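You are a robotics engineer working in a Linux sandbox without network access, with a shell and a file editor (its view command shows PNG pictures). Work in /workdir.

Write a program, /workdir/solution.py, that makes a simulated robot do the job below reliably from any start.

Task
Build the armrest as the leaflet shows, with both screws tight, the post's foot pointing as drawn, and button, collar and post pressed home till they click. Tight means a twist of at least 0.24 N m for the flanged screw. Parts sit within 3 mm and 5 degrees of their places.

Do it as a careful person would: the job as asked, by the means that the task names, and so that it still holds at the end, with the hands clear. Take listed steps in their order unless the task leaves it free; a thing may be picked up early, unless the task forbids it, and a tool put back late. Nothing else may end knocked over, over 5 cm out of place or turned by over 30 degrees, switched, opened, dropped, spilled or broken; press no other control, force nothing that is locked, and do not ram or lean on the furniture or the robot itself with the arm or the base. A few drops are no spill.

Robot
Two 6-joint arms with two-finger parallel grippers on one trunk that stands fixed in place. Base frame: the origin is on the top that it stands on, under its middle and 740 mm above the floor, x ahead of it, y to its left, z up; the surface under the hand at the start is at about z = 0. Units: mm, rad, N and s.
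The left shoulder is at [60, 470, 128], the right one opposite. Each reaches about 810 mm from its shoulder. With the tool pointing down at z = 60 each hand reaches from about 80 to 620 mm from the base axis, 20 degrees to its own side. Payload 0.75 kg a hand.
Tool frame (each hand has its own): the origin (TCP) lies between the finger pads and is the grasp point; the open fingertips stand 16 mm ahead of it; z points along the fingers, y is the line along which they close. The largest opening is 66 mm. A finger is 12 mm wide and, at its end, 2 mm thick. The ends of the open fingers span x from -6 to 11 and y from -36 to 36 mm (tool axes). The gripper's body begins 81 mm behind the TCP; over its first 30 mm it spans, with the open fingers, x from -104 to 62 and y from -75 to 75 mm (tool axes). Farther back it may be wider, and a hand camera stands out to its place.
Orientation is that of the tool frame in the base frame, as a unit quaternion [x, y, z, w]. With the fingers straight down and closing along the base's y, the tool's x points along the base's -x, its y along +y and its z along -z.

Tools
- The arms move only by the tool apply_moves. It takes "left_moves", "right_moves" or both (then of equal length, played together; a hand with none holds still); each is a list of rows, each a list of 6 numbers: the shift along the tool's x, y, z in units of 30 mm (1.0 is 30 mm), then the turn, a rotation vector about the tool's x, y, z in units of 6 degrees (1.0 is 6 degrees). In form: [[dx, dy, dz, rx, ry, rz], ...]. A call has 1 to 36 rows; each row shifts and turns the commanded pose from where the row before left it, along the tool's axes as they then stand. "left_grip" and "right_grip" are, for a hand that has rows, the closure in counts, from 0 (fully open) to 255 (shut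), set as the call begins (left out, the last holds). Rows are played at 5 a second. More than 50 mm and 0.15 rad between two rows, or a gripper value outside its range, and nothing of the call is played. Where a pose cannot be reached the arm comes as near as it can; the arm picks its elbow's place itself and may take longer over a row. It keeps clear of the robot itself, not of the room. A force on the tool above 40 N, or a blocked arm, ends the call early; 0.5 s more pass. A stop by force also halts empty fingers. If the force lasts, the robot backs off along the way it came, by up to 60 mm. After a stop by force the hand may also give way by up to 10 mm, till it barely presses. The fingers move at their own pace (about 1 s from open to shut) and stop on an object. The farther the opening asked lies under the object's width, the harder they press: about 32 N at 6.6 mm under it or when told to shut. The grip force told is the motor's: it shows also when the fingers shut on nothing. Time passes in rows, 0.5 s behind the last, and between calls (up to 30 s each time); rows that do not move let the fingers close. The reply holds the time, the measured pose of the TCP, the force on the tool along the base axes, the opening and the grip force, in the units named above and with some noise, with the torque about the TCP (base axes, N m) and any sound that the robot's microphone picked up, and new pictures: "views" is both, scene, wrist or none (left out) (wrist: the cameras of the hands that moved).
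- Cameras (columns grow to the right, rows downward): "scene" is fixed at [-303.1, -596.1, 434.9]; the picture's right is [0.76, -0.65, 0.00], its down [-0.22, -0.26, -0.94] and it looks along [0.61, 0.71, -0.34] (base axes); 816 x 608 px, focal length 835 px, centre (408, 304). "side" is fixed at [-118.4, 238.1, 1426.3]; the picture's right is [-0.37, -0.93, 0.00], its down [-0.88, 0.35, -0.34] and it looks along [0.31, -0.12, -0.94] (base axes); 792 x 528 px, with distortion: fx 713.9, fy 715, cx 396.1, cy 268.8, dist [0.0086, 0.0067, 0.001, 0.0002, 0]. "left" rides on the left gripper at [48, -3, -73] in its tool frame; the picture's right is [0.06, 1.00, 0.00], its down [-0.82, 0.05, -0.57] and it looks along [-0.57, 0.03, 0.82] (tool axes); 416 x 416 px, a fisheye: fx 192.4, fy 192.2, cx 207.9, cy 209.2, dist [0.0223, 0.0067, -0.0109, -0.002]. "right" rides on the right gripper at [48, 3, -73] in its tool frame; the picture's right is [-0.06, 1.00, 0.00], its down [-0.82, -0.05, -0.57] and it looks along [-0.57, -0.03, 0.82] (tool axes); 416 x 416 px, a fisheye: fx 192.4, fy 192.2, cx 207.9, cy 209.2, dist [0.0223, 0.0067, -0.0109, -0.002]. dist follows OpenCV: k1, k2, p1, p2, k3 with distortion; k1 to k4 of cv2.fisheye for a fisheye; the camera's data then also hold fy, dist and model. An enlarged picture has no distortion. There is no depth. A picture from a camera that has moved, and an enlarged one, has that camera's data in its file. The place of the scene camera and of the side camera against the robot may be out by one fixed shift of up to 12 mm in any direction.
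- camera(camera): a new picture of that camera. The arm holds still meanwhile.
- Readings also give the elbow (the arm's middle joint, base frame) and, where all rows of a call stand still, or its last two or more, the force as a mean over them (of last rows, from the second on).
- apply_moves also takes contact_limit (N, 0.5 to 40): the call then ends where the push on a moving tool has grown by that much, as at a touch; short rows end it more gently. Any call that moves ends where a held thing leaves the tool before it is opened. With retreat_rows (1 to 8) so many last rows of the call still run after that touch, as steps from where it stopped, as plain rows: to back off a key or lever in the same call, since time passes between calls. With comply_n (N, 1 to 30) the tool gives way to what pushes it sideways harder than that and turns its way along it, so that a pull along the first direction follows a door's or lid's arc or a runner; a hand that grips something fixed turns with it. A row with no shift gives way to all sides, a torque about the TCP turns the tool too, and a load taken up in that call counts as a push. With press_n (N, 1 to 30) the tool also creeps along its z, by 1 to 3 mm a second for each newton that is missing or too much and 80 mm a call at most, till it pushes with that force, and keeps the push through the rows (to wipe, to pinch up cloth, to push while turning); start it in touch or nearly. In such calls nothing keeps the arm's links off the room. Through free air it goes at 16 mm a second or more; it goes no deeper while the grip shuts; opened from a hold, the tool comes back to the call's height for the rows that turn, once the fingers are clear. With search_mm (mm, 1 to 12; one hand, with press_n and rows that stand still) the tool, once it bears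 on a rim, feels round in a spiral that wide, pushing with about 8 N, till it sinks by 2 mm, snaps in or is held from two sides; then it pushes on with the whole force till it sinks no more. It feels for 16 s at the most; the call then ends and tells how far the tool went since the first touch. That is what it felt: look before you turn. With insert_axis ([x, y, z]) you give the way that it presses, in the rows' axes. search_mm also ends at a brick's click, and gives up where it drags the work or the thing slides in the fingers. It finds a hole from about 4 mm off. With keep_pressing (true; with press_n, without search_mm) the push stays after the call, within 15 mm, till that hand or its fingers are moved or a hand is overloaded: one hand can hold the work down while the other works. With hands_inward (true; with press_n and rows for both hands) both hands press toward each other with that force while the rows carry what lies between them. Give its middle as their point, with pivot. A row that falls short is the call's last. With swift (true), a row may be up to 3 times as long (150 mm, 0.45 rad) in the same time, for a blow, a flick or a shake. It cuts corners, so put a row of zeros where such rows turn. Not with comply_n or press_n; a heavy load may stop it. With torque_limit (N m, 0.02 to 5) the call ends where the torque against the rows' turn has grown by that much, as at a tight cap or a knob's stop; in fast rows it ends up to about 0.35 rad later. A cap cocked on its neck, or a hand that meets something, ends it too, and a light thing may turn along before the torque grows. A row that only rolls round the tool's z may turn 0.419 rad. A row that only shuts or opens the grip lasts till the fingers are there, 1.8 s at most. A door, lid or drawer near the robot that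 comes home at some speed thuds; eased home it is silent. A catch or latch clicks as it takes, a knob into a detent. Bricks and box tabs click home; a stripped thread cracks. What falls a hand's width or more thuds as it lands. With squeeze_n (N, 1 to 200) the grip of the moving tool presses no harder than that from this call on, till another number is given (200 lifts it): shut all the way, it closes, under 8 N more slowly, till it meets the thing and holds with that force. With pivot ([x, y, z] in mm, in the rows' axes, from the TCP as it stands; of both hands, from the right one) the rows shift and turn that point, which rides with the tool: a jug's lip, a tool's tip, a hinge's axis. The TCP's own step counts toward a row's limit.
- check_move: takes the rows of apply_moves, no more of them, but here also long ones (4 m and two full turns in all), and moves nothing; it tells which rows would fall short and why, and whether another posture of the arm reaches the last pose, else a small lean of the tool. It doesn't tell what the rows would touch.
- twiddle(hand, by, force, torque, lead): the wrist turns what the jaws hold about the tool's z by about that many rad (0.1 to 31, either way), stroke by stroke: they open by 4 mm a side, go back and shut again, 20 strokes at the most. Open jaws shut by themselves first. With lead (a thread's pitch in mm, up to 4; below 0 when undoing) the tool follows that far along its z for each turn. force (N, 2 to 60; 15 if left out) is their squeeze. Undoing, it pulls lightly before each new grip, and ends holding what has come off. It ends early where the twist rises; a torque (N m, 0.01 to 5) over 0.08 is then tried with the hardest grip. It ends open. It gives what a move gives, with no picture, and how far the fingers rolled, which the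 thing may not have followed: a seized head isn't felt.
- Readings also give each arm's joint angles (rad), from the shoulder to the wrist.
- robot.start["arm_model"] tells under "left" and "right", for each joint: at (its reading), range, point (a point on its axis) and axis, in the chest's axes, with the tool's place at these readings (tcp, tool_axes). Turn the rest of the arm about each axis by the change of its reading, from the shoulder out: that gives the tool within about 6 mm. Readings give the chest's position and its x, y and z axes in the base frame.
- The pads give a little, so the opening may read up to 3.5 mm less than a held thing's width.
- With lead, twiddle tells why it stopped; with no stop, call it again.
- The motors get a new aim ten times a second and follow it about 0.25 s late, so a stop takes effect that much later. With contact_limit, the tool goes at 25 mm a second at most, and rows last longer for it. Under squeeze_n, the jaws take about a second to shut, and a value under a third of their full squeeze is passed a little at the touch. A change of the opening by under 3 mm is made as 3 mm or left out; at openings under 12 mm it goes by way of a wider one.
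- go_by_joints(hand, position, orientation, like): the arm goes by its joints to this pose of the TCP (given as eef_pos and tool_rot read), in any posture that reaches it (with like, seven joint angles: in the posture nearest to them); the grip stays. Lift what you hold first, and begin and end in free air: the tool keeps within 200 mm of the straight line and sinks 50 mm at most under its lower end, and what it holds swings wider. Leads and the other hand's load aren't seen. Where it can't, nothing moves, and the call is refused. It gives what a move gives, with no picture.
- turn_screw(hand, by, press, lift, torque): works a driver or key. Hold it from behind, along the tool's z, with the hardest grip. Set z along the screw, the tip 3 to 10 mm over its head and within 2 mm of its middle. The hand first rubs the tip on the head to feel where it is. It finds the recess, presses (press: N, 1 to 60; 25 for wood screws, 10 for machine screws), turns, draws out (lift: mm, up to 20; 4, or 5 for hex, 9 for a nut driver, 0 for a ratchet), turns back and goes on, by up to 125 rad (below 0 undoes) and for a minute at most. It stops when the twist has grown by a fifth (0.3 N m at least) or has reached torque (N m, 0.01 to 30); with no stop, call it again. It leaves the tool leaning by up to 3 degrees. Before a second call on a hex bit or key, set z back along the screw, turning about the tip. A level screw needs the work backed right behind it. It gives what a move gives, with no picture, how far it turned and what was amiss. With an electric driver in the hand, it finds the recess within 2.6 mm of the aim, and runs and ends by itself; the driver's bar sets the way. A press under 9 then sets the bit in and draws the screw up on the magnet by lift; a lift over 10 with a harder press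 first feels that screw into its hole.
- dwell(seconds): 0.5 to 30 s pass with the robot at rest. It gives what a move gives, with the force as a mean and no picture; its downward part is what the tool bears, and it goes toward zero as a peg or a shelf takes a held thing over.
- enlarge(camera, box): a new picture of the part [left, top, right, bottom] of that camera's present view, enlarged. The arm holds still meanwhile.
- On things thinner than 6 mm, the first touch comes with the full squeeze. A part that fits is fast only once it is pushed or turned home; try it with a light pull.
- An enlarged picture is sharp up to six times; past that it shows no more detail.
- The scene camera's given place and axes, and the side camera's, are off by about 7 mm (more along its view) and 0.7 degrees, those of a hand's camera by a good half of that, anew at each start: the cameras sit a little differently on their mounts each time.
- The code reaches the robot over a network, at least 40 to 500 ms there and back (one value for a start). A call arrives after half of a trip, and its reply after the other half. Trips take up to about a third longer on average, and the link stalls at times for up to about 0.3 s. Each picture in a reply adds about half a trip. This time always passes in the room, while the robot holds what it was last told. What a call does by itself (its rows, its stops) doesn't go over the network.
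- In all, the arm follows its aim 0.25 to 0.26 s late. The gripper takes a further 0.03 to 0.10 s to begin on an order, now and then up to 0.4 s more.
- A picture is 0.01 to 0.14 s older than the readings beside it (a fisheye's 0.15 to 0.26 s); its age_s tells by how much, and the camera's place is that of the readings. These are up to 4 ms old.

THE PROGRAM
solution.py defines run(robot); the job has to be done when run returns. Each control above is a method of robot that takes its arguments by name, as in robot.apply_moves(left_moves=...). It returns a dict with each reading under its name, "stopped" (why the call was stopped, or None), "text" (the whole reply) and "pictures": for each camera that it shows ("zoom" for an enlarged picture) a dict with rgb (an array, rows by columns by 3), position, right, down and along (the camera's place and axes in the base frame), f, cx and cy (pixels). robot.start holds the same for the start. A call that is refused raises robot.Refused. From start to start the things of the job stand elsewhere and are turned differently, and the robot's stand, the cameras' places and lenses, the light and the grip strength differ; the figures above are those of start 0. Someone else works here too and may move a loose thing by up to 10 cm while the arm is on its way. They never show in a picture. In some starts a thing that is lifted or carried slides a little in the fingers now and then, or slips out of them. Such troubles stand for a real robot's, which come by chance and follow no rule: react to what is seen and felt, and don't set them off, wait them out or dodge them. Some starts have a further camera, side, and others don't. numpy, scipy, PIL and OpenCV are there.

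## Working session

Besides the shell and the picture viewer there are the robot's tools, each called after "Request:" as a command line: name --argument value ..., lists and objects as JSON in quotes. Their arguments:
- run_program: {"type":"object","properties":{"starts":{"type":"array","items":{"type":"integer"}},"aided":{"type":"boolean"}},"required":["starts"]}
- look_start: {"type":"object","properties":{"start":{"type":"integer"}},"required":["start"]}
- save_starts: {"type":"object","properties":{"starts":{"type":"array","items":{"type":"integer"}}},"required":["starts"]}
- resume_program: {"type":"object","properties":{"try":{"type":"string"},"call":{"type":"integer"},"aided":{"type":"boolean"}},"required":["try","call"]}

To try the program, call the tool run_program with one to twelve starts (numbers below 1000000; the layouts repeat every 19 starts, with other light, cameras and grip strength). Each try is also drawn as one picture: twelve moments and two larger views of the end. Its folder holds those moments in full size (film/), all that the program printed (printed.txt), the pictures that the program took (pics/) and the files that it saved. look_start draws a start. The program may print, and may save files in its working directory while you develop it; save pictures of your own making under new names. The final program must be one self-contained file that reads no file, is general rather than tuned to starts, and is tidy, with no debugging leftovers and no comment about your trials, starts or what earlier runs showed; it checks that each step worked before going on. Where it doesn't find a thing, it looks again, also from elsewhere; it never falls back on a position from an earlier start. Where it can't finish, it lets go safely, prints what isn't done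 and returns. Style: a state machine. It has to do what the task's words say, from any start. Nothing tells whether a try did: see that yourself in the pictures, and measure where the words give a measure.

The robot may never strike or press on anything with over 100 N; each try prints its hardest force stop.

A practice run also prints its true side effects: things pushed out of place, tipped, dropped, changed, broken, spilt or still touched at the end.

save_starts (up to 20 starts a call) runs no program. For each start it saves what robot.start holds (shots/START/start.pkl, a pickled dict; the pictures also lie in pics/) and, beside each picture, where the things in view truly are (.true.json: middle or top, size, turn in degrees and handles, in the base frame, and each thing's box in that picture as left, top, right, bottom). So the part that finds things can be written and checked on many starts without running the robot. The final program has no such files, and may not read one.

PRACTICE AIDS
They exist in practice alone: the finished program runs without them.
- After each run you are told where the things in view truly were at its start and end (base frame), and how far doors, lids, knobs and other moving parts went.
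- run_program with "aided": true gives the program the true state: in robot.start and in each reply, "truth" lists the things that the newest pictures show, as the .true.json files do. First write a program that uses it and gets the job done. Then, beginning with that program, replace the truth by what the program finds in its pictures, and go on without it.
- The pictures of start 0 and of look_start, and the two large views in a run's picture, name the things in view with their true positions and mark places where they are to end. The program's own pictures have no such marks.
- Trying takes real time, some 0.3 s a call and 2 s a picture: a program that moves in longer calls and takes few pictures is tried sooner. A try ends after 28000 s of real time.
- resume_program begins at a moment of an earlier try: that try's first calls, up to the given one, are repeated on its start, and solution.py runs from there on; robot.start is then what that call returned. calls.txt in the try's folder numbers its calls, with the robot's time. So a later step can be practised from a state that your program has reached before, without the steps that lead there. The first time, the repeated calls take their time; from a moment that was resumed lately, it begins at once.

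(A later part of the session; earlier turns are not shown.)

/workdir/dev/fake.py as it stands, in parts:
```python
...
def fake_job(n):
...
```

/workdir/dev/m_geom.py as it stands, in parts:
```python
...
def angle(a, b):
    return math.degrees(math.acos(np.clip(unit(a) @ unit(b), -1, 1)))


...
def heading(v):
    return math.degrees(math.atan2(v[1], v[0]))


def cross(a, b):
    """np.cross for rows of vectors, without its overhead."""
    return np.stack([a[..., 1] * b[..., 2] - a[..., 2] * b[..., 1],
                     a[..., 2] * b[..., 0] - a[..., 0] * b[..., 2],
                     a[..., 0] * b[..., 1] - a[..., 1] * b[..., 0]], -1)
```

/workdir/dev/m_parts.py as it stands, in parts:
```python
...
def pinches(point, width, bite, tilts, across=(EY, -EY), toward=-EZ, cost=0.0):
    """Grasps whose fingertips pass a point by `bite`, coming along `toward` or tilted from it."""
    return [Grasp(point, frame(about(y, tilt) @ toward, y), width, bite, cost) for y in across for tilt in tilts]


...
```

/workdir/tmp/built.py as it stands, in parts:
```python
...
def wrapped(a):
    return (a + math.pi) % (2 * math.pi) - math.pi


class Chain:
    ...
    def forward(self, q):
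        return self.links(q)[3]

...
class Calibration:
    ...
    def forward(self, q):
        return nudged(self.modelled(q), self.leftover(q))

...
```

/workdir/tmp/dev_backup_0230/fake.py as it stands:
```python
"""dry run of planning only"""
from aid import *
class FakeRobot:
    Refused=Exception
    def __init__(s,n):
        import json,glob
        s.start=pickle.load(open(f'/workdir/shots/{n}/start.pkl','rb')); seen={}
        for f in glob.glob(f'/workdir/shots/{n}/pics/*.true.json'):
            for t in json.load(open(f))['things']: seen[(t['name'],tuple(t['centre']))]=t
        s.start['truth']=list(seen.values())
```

```bash
cd /workdir; cat runs/045*/map.txt | tr -s ' ' | sed 's/\.//3g' | cut -c1-130
```

```text
300 170 0 row 22 q0 1.38 e [ 83. -353 410] w [ 117 -175 170] t [ 117 -175 -30] (row 22: the arm would meet the robot's body;
300 170 1.57 row 20 q0 1.30 e [ 92 -355 410] w [ 140 -181 170] t [ 58 -55 38] (row 20: the arm would meet the robot's body;
300 170 -1.57 row 22 q0 1.38 e [ 83 -353 410] w [ 117 -175 170] t [ 308 -168 112] (row 22: the arm would meet the robot's body;
300 230 0 row 22 q0 1.38 e [ 74. -399 425] w [ 117 -175 230] t [ 117 -175 30] (row 22: the arm would meet the robot's body;
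300 230 1.57 row 22 q0 1.38 e [ 74 -399 425] w [ 117 -175 230] t [ 30 -31 123] (row 22: the arm would meet the robot's body;
300 230 -1.57 row 22 q0 1.38 e [ 74 -399 425] w [ 117 -175 230] t [ 310 -157 183] (row 22: the arm would meet the robot's body;
300 300 0 row 22 q0 1.38 e [ 66. -440 432] w [ 117 -175 300] t [ 117 -175 100] (row 22: the arm would meet the robot's body;
300 300 1.57 row 22 q0 1.38 e [ 66 -440 432] w [ 117 -175 300] t [ 34 -9 227] (row 22: the arm would meet the robot's body;
300 300 -1.57 row 22 q0 1.38 e [ 66 -440 432] w [ 117 -175 300] t [ 312 -147 268] (row 22: the arm would meet the robot's body;
300 400 0 row 22 q0 1.38 e [ 60. -468 434] w [ 117 -175 400] t [ 117 -175 200] (row 22: the arm would meet the robot's body;
300 400 1.57 row 22 q0 1.38 e [ 60 -468 434] w [ 117 -175 400] t [ 37 7 381] (row 22: the arm would meet the robot's body;
300 400 -1.57 row 22 q0 1.38 e [ 60 -468 434] w [ 117 -175 400] t [ 313 -140 392] (row 22: the arm would meet the robot's body;
380 170 0 row 22 q0 1.38 e [ 92. -304 383] w [132 -97 170] t [132 -97 -30] (row 22: the arm would meet the robot's body;
380 170 1.57 row 21 q0 1.34 e [ 99 -306 383] w [ 147 -100 170] t [64 39 53] (row 21: the arm would meet the robot's body;
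380 170 -1.57 row 22 q0 1.38 e [ 92 -304 383] w [132 -97 170] t [324 -82 118] (row 22: the arm would meet the robot's body;
380 230 0 row 22 q0 1.38 e [ 86. -338 403] w [132 -97 230] t [132 -97 30] (row 22: the arm would meet the robot's body;
380 230 1.57 row 22 q0 1.38 e [ 86 -338 403] w [132 -97 230] t [ 47 57 135] (row 22: the arm would meet the robot's body;
380 230 -1.57 row 22 q0 1.38 e [ 86 -338 403] w [132 -97 230] t [326 -74 188] (row 22: the arm would meet the robot's body;
380 300 0 row 22 q0 1.38 e [ 80. -368 416] w [132 -97 300] t [132 -97 100] (row 22: the arm would meet the robot's body;
380 300 1.57 row 22 q0 1.38 e [ 80 -368 416] w [132 -97 300] t [ 50 74 236] (row 22: the arm would meet the robot's body;
380 300 -1.57 row 22 q0 1.38 e [ 80 -368 416] w [132 -97 300] t [327 -67 272] (row 22: the arm would meet the robot's body;
380 400 0 row 22 q0 1.38 e [ 75. -391 423] w [132 -97 400] t [132 -97 200] (row 22: the arm would meet the robot's body;
380 400 1.57 row 22 q0 1.38 e [ 75 -391 423] w [132 -97 400] t [ 53 86 387] (row 22: the arm would meet the robot's body;
380 400 -1.57 row 22 q0 1.38 e [ 75 -391 423] w [132 -97 400] t [329 -61 394] (row 22: the arm would meet the robot's body;
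460 170 0 row 22 q0 1.38 e [ 101. -258 345] w [147 -18 170] t [147 -18 -30] (row 22: the arm would meet the robot's body;
460 170 1.57 row 22 q0 1.38 e [ 101 -258 345] w [147 -18 170] t [ 62 135 74] (row 22: the arm would meet the robot's body;
460 170 -1.57 row 22 q0 1.38 e [ 101 -258 345] w [147 -18 170] t [341 4 128] (row 22: the arm would meet the robot's body;
460 230 0 row 22 q0 1.38 e [ 97. -281 366] w [147 -18 230] t [147 -18 30] (row 22: the arm would meet the robot's body;
460 230 1.57 row 22 q0 1.38 e [ 97 -281 366] w [147 -18 230] t [ 64 147 155] (row 22: the arm would meet the robot's body;
460 230 -1.57 row 22 q0 1.38 e [ 97 -281 366] w [147 -18 230] t [342 10 197] (row 22: the arm would meet the robot's body;
460 300 0 row 22 q0 1.38 e [ 92. -302 381] w [147 -18 300] t [147 -18 100] (row 22: the arm would meet the robot's body;
460 300 1.57 row 22 q0 1.38 e [ 92 -302 381] w [147 -18 300] t [ 67 159 255] (row 22: the arm would meet the robot's body;
460 300 -1.57 row 22 q0 1.38 e [ 92 -302 381] w [147 -18 300] t [343 15 280] (row 22: the arm would meet the robot's body;
460 400 0 row 22 q0 1.38 e [ 90. -313 389] w [147 -18 400] t [147 -18 200] (row 22: the arm would meet the robot's body;
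460 400 1.57 row 22 q0 1.38 e [ 90 -313 389] w [147 -18 400] t [ 68 165 406] (row 22: the arm would meet the robot's body;
460 400 -1.57 row 22 q0 1.38 e [ 90 -313 389] w [147 -18 400] t [344 17 403] (row 22: the arm would meet the robot's body;
540 170 0 row 22 q0 1.38 e [ 110. -212 285] w [162 60 170] t [162 60 -30] (row 22: the arm would meet the robot's body;
540 170 1.57 row 22 q0 1.38 e [ 110 -212 285] w [162 60 170] t [ 81 231 107] (row 22: the arm would meet the robot's body;
540 170 -1.57 row 22 q0 1.38 e [ 110 -212 285] w [162 60 170] t [358 91 142] (row 22: the arm would meet the robot's body;
540 230 0 row 22 q0 1.38 e [ 107. -225 305] w [162 60 230] t [162 60 30] (row 22: the arm would meet the robot's body;
540 230 1.57 row 22 q0 1.38 e [ 107 -225 305] w [162 60 230] t [ 82 238 189] (row 22: the arm would meet the robot's body;
540 230 -1.57 row 22 q0 1.38 e [ 107 -225 305] w [162 60 230] t [358 94 212] (row 22: the arm would meet the robot's body;
540 300 0 row 22 q0 1.38 e [ 106. -234 317] w [162 60 300] t [162 60 100] (row 22: the arm would meet the robot's body;
540 300 1.57 row 22 q0 1.38 e [ 106 -234 317] w [162 60 300] t [ 83 243 291] (row 22: the arm would meet the robot's body;
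540 300 -1.57 row 22 q0 1.38 e [ 106 -234 317] w [162 60 300] t [359 96 296] (row 22: the arm would meet the robot's body;
540 400 0 row 22 q0 1.38 e [ 110. -211 282] w [162 60 400] t [162 60 200] (row 22: the arm would meet the robot's body;
540 400 1.57 row 22 q0 1.38 e [ 110 -211 282] w [162 60 400] t [ 80 230 465] (row 22: the arm would meet the robot's body;
540 400 -1.57 row 22 q0 1.38 e [ 110 -211 282] w [162 60 400] t [358 90 428] (row 22: the arm would meet the robot's body;
```

```bash
cd /workdir; cat dev/fake.py | head -40; cat tmp/t52.py; python - <<'EOF'
import json,glob
for s in range(19):
    f=glob.glob(f'/workdir/shots/{s}/pics/*scene.true.json') or glob.glob(f'/workdir/shots/{s}/**/*.true.json',recursive=True)
    T={}
    for g in glob.glob(f'/workdir/shots/{s}/**/*.true.json',recursive=True):
        d=json.load(open(g)); 
        for t in (d if isinstance(d,list) else d['things']): T[t['name']]=t
    print(s,T['arm pad']['centre'][:2],T['cross screwdriver']['centre'][:2],T['cross screwdriver']['yaw'],end=' | ')
EOF
```

```text
"""dry run of planning only"""
from aid import *
import json,glob
class FakeRobot:
    Refused=Exception
    def __init__(s,n):
        s.start=pickle.load(open(f'/workdir/shots/{n}/start.pkl','rb')); seen={}
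        for f in glob.glob(f'/workdir/shots/{n}/pics/*.true.json'):
            for t in json.load(open(f))['things']: seen[(t['name'],tuple(t['centre']))]=t
        s.start['truth']=list(seen.values())
def fake_job(n):
    r=FakeRobot(n); c=Job(r); screws=list(c.screws)
    for t in r.start['truth']:
        p=vec(*t['centre']); R=about(EZ,t['yaw'])
        if t['name']=='leaflet': c.leaflet.T=pose((p[0],p[1],0),about(EZ,t['yaw']+90))@pose((-96.5,0,0))
        elif t['name']=='cross screwdriver': c.driver.T=driver_pose(t)
        elif t['name']=='arm pad': c.jig=pose(p*(1,1,0)); c.pad.T=c.jig.copy()
        elif t['name']=='arm post':
            fs=[f for f in glob.glob('/workdir/tmp/big_*.pkl') if int(f.split('start')[-1][:-4])%19==n%19]
            if fs:
                M=pickle.load(open('/workdir/runs/'+fs[0].split('big_')[1][:-4]+'/survey.pkl','rb'))['M']
                c.post.T=inv(M)@dict(pickle.load(open(fs[0],'rb')))['post']
            else:
                R=about(EZ,304 if n==0 else t['yaw'])@about(EY,-88.5); c.post.T=pose(p-R@POST.middle,R)
        elif t['name'] in NAMES:
            kind=NAMES[t['name']]; th=screws.pop() if kind is SCREW else [x for x in c.things if x.kind is kind][0]
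            rest=min(kind.rests,key=lambda T:abs(angle(T[:3,2],EZ)-t['tilt']))
            th.T=pose((p[0],p[1],t['foot_top_z'][0]),R)@rest
    return c
import sys; sys.path.insert(0,'/workdir/dev')
from fake import *
for n in (0,4,9,3,2):
    c=fake_job(n); h=c.hands[1]
    c.sleeve.T=c.jig@pose((0,0,42),about(EZ,-90)); c.plate.T=c.jig@pose((0,0,38),about(EZ,-90))
    h.held,h.hold=c.driver,inv(DRIVER.grasps[0].tool)
    for y in (-85,85):
        tip=apply(c.jig,(0,y,54)); t0=time.time()
        try: sp=c.widest_swing(h,tip)
        except Trouble: print(n,y,'none'); continue
        path=c.swing(h,tip,sp); P=np.array(path)
        D=[h.calibration.forward(q)@h.hold for q in path]
        print(n,y,sp,'%.2fs'%(time.time()-t0),'err %.2f'%max(np.linalg.norm(d[:3,3]-tip) for d in D),'tilt %.1f'%max(angle(d[:3,2],EZ) for d in D),'dq',np.abs(np.diff(P,axis=0)).max(0).round(2).tolist(),'q3 %.2f..%.2f'%(P[:,3].min(),P[:,3].max()))
0 [345.0, 35.0] [435.0, -284.0] -24.0 | 1 [395.0, 35.0] [447.0, -292.0] -13.0 | 2 [395.0, -15.0] [360.0, -314.0] 15.0 | 3 [395.0, 35.0] [293.0, -279.0] -8.0 | 4 [295.0, -15.0] [229.0, -346.0] -38.0 | 5 [395.0, -15.0] [334.0, -333.0] -12.0 | 6 [395.0, -15.0] [375.0, -325.0] -1.0 | 7 [395.0, -15.0] [379.0, -355.0] 17.0 | 8 [395.0, -15.0] [379.0, -345.0] -36.0 | 9 [345.0, 85.0] [325.0, -226.0] -4.0 | 10 [395.0, -15.0] [443.0, -296.0] -9.0 | 11 [395.0, -15.0] [416.0, -344.0] 6.0 | 12 [395.0, -15.0] [316.0, -358.0] 4.0 | 13 [395.0, -15.0] [284.0, -300.0] 7.0 | 14 [345.0, 35.0] [430.0, -302.0] 7.0 | 15 [395.0, 35.0] [379.0, -281.0] 11.0 | 16 [345.0, 35.0] [448.0, -235.0] 27.0 | 17 [345.0, 35.0] [456.0, -301.0] 12.0 | 18 [395.0, -15.0] [445.0, -321.0] 23.0 | 
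```

```bash
cd /workdir; cat > tmp/t64.py <<'EOF'
import sys; sys.path.insert(0,'/workdir/dev')
from fake import *
from scipy.optimize import least_squares
c=fake_job(0); h=c.hands[1]; ch=h.chain; print(ch.limits.round(2).tolist(),ch.hand,ch.upper+ch.fore,ch.crank)
def solve(hold,tip,turn,q):
    mid=heading(tip-ch.shoulder)
    def f(q):
        T=ch.forward(q); D=T@hold
        return np.r_[(tip-D[:3,3])/0.05,np.cross(D[:3,2],EZ)[:2]/0.035,wrapped(math.radians(mid+turn-heading(T[:3,2])))/0.005,(q[3]-1.57)/0.25,max(0,q[0]-1.32)/0.001,max(0,ch.crank+0.2-q[2])/0.002]
    r=least_squares(f,q); D=ch.forward(r.x)@hold
    return r.x,(angle(D[:3,2],EZ) if np.linalg.norm(D[:3,3]-tip)<0.5 and ch.limits[4,0]+.05<r.x[4]<ch.limits[4,1]-.05 else 99)
for beta,z in ((20,170),(20,150),(12,150),(5,150),(12,135)):
    hold=inv(pinches((0,0,z),33.4,9,(-beta,),(EY,),toward=-EX)[0].tool); print('beta',beta,'z',z)
    for x,y in ((295,70),(345,120),(345,170),(395,120),(295,170),(395,170),(295,-100),(395,-100)):
        tip=vec(x,y,54); out=[]
        q0,l0=solve(hold,tip,0,vec(math.radians(heading(tip-ch.shoulder)),.4,1.4,1.57,0.05,1.57))
        for sg in (1,-1):
            q=q0; lim={5:0,8:0,12:0}
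            for t in range(3,91,3):
                q,l=solve(hold,tip,sg*t,q)
                for k in lim:
                    if l<k and (lim[k]==t-3 or t<30): lim[k]=t
                if l>12: break
            out.append(lim)
        print('  ',x,y,'lean0 %.0f'%l0,*['%d: +%d -%d =%d |'%(k,out[0][k],out[1][k],out[0][k]+out[1][k]) for k in (5,8,12)])
EOF
python tmp/t64.py
```

```text
[[-3.05, 3.05], [-1.82, 1.22], [0.03, 3.11], [-3.05, 3.05], [-1.83, 2.2], [-3.05, 3.05]] 199.70843747823977 605.8303066239105 0.19595378512017722
beta 20 z 170
   295 70 lean0 2 5: +81 -24 =105 | 8: +84 -27 =111 | 12: +87 -36 =123 |
   345 120 lean0 1 5: +63 -36 =99 | 8: +66 -42 =108 | 12: +69 -54 =123 |
   345 170 lean0 4 5: +51 -33 =84 | 8: +54 -39 =93 | 12: +57 -45 =102 |
   395 120 lean0 3 5: +57 -54 =111 | 8: +60 -57 =117 | 12: +63 -60 =123 |
   295 170 lean0 3 5: +54 -18 =72 | 8: +57 -21 =78 | 12: +63 -27 =90 |
   395 170 lean0 6 5: +42 -42 =84 | 8: +48 -45 =93 | 12: +51 -48 =99 |
   295 -100 lean0 5 5: +90 -33 =123 | 8: +90 -39 =129 | 12: +90 -54 =144 |
   395 -100 lean0 4 5: +90 -84 =174 | 8: +90 -84 =174 | 12: +90 -84 =174 |
beta 20 z 150
   295 70 lean0 4 5: +81 -24 =105 | 8: +84 -27 =111 | 12: +87 -33 =120 |
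   345 120 lean0 0 5: +63 -36 =99 | 8: +66 -42 =108 | 12: +69 -51 =120 |
   345 170 lean0 3 5: +51 -33 =84 | 8: +54 -36 =90 | 12: +57 -42 =99 |
   395 120 lean0 1 5: +57 -57 =114 | 8: +60 -57 =117 | 12: +63 -60 =123 |
   295 170 lean0 1 5: +57 -18 =75 | 8: +60 -21 =81 | 12: +63 -27 =90 |
   395 170 lean0 4 5: +45 -45 =90 | 8: +48 -45 =93 | 12: +51 -48 =99 |
   295 -100 lean0 8 5: +90 -33 =123 | 8: +90 -39 =129 | 12: +90 -51 =141 |
   395 -100 lean0 7 5: +90 -84 =174 | 8: +90 -84 =174 | 12: +90 -84 =174 |
beta 12 z 150
   295 70 lean0 11 5: +84 -21 =105 | 8: +84 -24 =108 | 12: +87 -30 =117 |
   345 120 lean0 7 5: +66 -33 =99 | 8: +69 -36 =105 | 12: +72 -45 =117 |
   345 170 lean0 4 5: +54 -30 =84 | 8: +57 -33 =90 | 12: +60 -39 =99 |
   395 120 lean0 5 5: +60 -57 =117 | 8: +63 -60 =123 | 12: +66 -63 =129 |
   295 170 lean0 5 5: +60 -18 =78 | 8: +60 -21 =81 | 12: +63 -24 =87 |
   395 170 lean0 2 5: +48 -45 =93 | 8: +51 -48 =99 | 12: +54 -51 =105 |
   295 -100 lean0 16 5: +90 -30 =120 | 8: +90 -33 =123 | 12: +90 -42 =132 |
   395 -100 lean0 15 5: +90 -81 =171 | 8: +90 -81 =171 | 12: +90 -81 =171 |
beta 5 z 150
   295 70 lean0 17 5: +84 -21 =105 | 8: +87 -24 =111 | 12: +90 -27 =117 |
   345 120 lean0 13 5: +66 -30 =96 | 8: +69 -36 =105 | 12: +72 -42 =114 |
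   345 170 lean0 9 5: +54 -27 =81 | 8: +57 -33 =90 | 12: +60 -36 =96 |
   395 120 lean0 11 5: +60 -54 =114 | 8: +63 -57 =120 | 12: +66 -63 =129 |
   295 170 lean0 11 5: +60 -15 =75 | 8: +63 -18 =81 | 12: +66 -21 =87 |
   395 170 lean0 7 5: +48 -45 =93 | 8: +51 -48 =99 | 12: +54 -51 =105 |
   295 -100 lean0 23 5: +90 -27 =117 | 8: +90 -30 =120 | 12: +90 -36 =126 |
   395 -100 lean0 22 5: +90 -81 =171 | 8: +90 -81 =171 | 12: +90 -81 =171 |
beta 12 z 135
   295 70 lean0 12 5: +84 -21 =105 | 8: +87 -24 =111 | 12: +87 -27 =114 |
   345 120 lean0 8 5: +66 -33 =99 | 8: +69 -36 =105 | 12: +72 -42 =114 |
   345 170 lean0 5 5: +54 -30 =84 | 8: +57 -33 =90 | 12: +60 -39 =99 |
   395 120 lean0 7 5: +60 -57 =117 | 8: +63 -60 =123 | 12: +66 -63 =129 |
   295 170 lean0 6 5: +60 -15 =75 | 8: +60 -18 =78 | 12: +63 -21 =84 |
   395 170 lean0 3 5: +48 -45 =93 | 8: +51 -48 =99 | 12: +54 -51 =105 |
   295 -100 lean0 18 5: +90 -27 =117 | 8: +90 -33 =123 | 12: +90 -39 =129 |
   395 -100 lean0 16 5: +90 -84 =174 | 8: +90 -84 =174 | 12: +90 -84 =174 |
```

```bash
cd /workdir; grep -E "turn r|hold r|refit r|TROUBLE|\[" runs/042_start0/log.txt | grep -E "turn|hold|TROUB" | sed -E 's/sc 0.00//; s/screwdriver//' | awk '/turn/{printf "%s(%s %s %s|z%s F%s M%s) ", "", $5,$6,$7,$8,$11,$14; next} /refit/{next} {print ""; print substr($0,1,125)}' | tr -d '[]' | tail -42 | cut -c1-260; grep "refit r screw" runs/042_start0/log.txt | sed -E 's/^([0-9]+) .*yaw (-?[0-9]+) tilt [0-9]+ z ([0-9.]+).*/\1:\2,\3/' | tr '\n' ' '
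```

```text
(no output)
```

```bash
cd /workdir; for r in 039 040 041 042 043; do echo $r $(wc -l < runs/${r}_start0/log.txt) $(grep -c "turn r" runs/${r}_start0/log.txt); done; grep -E "turn r|hold r scr.*driver|TROUBLE" runs/039_start0/log.txt | sed -E 's/sc 0.00//; s/screwdriver//' | tr -d '[]' | awk '/turn/{printf "(%s|z%s F%s M%s) ", $5,$8,$11,$14; next} {print ""; print substr($0,1,105)}'  | tail -44 | cut -c1-200; grep "refit r screw" runs/039_start0/log.txt | sed -E 's/^([0-9]+) .*yaw (-?[0-9]+) tilt [0-9]+ z ([0-9.]+).*/\1:\2,\3/' | tr '\n' ' '
```

```text
039 230 60
040 0 0
041 0 0
042 0 0
043 0 0

110 TROUBLE SLEEVE m_hand.Stopped: the left hand was stopped: stopped in row 5 (left hand): the force on 

478 742s hold r  sh 0.62 n 200  moved -0.42 -0.66 1.09 -0.12 0.07 0.01 p 334.5 -63.1 183.4 tilt 1 ERR -1.

481 746s hold r  sh 0.39 n 45  moved -0.58 0.23 0.87 0.22 -0.33 -0.04 p 334.2 -61.7 165.7 tilt 1 ERR -3.0
(2|z59.3 F17.1 M0.17) (9|z58.2 F13.6 M0.14) (15|z57.9 F8.1 M0.09) (19|z57.8 F10.5 M0.16) (21|z57.9 F10.6 M0.13) 
494 765s hold r  sh 0.58 n 58  moved -0.8 2.5 -2.4 2.4 1.0 0.4 p 335.2 -58.9 163.2 tilt 3 ERR -3.0 5.2 -0
(2|z56.2 F13.9 M0.13) (9|z55.0 F10.4 M0.13) (15|z54.5 F5.0 M0.12) (19|z54.8 F6.4 M0.17) (21|z54.8 F7.0 M0.16) 
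514 790s hold r  sh 0.42 n 64  moved -0.75 0.68 -0.64 0.46 -0.60 -0.14 p 333.3 -60.7 166.1 tilt 2 ERR -2.
(2|z54.2 F13.7 M0.17) (9|z54.1 F11.2 M0.11) (15|z53.6 F6.9 M0.12) (19|z53.5 F7.1 M0.14) (21|z53.7 F7.3 M0.15) 
533 814s hold r  sh 0.64 n 76  moved -0.2 1.2 1.2 2.6 0.7 0.0 p 334.5 -61.0 167.0 tilt 3 ERR -2.7 6.1 -1.
(2|z57.7 F14.7 M0.14) (9|z57.4 F10.7 M0.10) (15|z56.8 F6.7 M0.13) (19|z56.8 F7.9 M0.09) (21|z57.1 F8.5 M0.12) 
554 840s hold r  sh 0.53 n 77  moved 1.2 -1.4 -3.8 -0.2 0.2 -0.1 p 336.3 -63.6 162.9 tilt 1 ERR -1.9 3.5 
(2|z51.2 F11.0 M0.10) (9|z50.1 F10.8 M0.15) (15|z49.4 F3.2 M0.18) (19|z49.8 F4.0 M0.14) (21|z49.9 F5.7 M0.15) 
569 860s hold r  sh 0.61 n 87  moved -0.47 1.80 0.38 0.87 0.32 0.05 p 334.5 -60.2 165.8 tilt 2 ERR -1.7 3
(2|z50.1 F10.7 M0.14) (9|z49.9 F9.5 M0.16) (15|z49.3 F0.9 M0.13) (19|z49.4 F1.6 M0.21) (21|z49.6 F3.2 M0.14) 
588 883s hold r  sh 0.64 n 90  moved 0.8 1.9 5.6 0.9 0.3 0.4 p 334.0 -59.8 171.9 tilt 2 ERR -0.1 3.3 -0.1
(2|z55.2 F13.8 M0.13) (9|z54.7 F11.3 M0.07) (15|z53.8 F5.3 M0.13) (19|z54.4 F5.9 M0.12) (21|z54.5 F7.1 M0.13) 
606 906s hold r  sh 0.71 n 98  moved 0.1 -1.2 4.6 -0.5 0.1 -0.0 p 333.2 -61.9 171.3 tilt 1 ERR 0.0 2.2 4.
(2|z58.9 F17.4 M0.12) (9|z58.4 F13.2 M0.11) (15|z57.8 F8.9 M0.20) (19|z58.1 F8.4 M0.16) (21|z58.0 F10.3 M0.13) 
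620 925s hold r  sh 0.55 n 67  moved -0.4 -0.6 4.3 -1.8 -0.3 0.1 p 333.2 -62.1 171.0 tilt 1 ERR -0.9 3.0 
(2|z63.3 F18.0 M0.17) (9|z62.0 F15.5 M0.16) (15|z61.6 F10.0 M0.12) (19|z61.7 F11.8 M0.12) (21|z61.8 F12.4 M0.15) 
634 945s hold r  sh 0.56 n 71  moved 0.67 -0.65 -0.05 -1.09 -0.24 -0.22 p 334.3 -62.2 166.3 tilt 1 ERR -0
(2|z62.5 F19.3 M0.15) (9|z61.3 F14.8 M0.09) (15|z60.7 F10.6 M0.13) (19|z60.6 F11.7 M0.16) (21|z60.7 F11.6 M0.13) 
648 965s hold r  sh 0.64 n 70  moved 0.6 -1.5 0.1 -2.1 -0.9 0.1 p 333.4 -61.5 166.0 tilt 2 ERR -0.7 3.6 7
(2|z63.5 F20.0 M0.18) (9|z63.4 F18.4 M0.13) (15|z63.1 F13.0 M0.09) (19|z63.0 F12.6 M0.17) (21|z60.9 F14.6 M0.11) 
664 986s hold r  sh 0.60 n 63  moved 0.00 -0.84 1.53 -0.53 -0.96 0.27 p 335.4 -61.3 167.0 tilt 2 ERR -0.8
(2|z62.1 F20.0 M0.20) (9|z62.2 F15.3 M0.14) (15|z60.8 F10.5 M0.16) (19|z60.6 F11.9 M0.33) (21|z61.0 F13.0 M0.81) 
679 1005s hold r  sh 0.67 n 75  moved -1.8 -2.0 1.4 -1.6 1.5 -0.1 p 337.5 -53.9 165.3 tilt 4 ERR 1.3 2.2 

679 TROUBLE TIGHTEN m_hand.Trouble: apply_moves was refused: row 1 steps farther than a row can; nothing 

687 1020s hold r  sh 0.42 n 190  moved -3.1 -2.0 -3.9 1.4 -0.2 -1.4 p 228.0 -343.5 151.3 tilt 89 ERR 12.8

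695 1032s hold r  sh 0.62 n 180  moved 1.0 0.3 13.9 3.9 1.2 -11.9 p 341.4 -289.8 180.7 tilt 64 ERR -13.8 

705 TROUBLE TIGHTEN m_hand.Trouble: apply_moves was refused: row 1 steps farther than a row can; nothing 

713 1062s hold r  sh 0.51 n 109  moved -27.0 -22.0 -21.4 -4.6 17.5 -30.2 p 377.2 -244.2 131.4 tilt 11 ERR

718 1068s hold r  sh 0.59 n 127  moved 10.5 -7.2 -5.2 -6.2 -4.4 -3.5 p 425.2 -206.8 209.6 tilt 31 ERR 54.

723 1076s hold r  sh 0.67 n 152  moved -2.1 19.1 -4.5 7.9 3.4 -0.6 p 353.7 -101.2 178.0 tilt 17 ERR -17.5
182:90,45.0 265:90,45.0 291:-166,44.0 304:51,44.0 317:-130,43.0 329:-174,43.0 348:-80,42.0 364:-7,42.0 478:-7,42.0 481:-7,42.0 494:-81,41.0 514:-171,41.0 533:101,41.0 554:-2,41.0 569:-78,40.0 588:-168,40.0 606:95,40.0 620:3,40.0 634:-89,39.0 648:-136,39.0 664:131,39.0 679:137,39.0 
```

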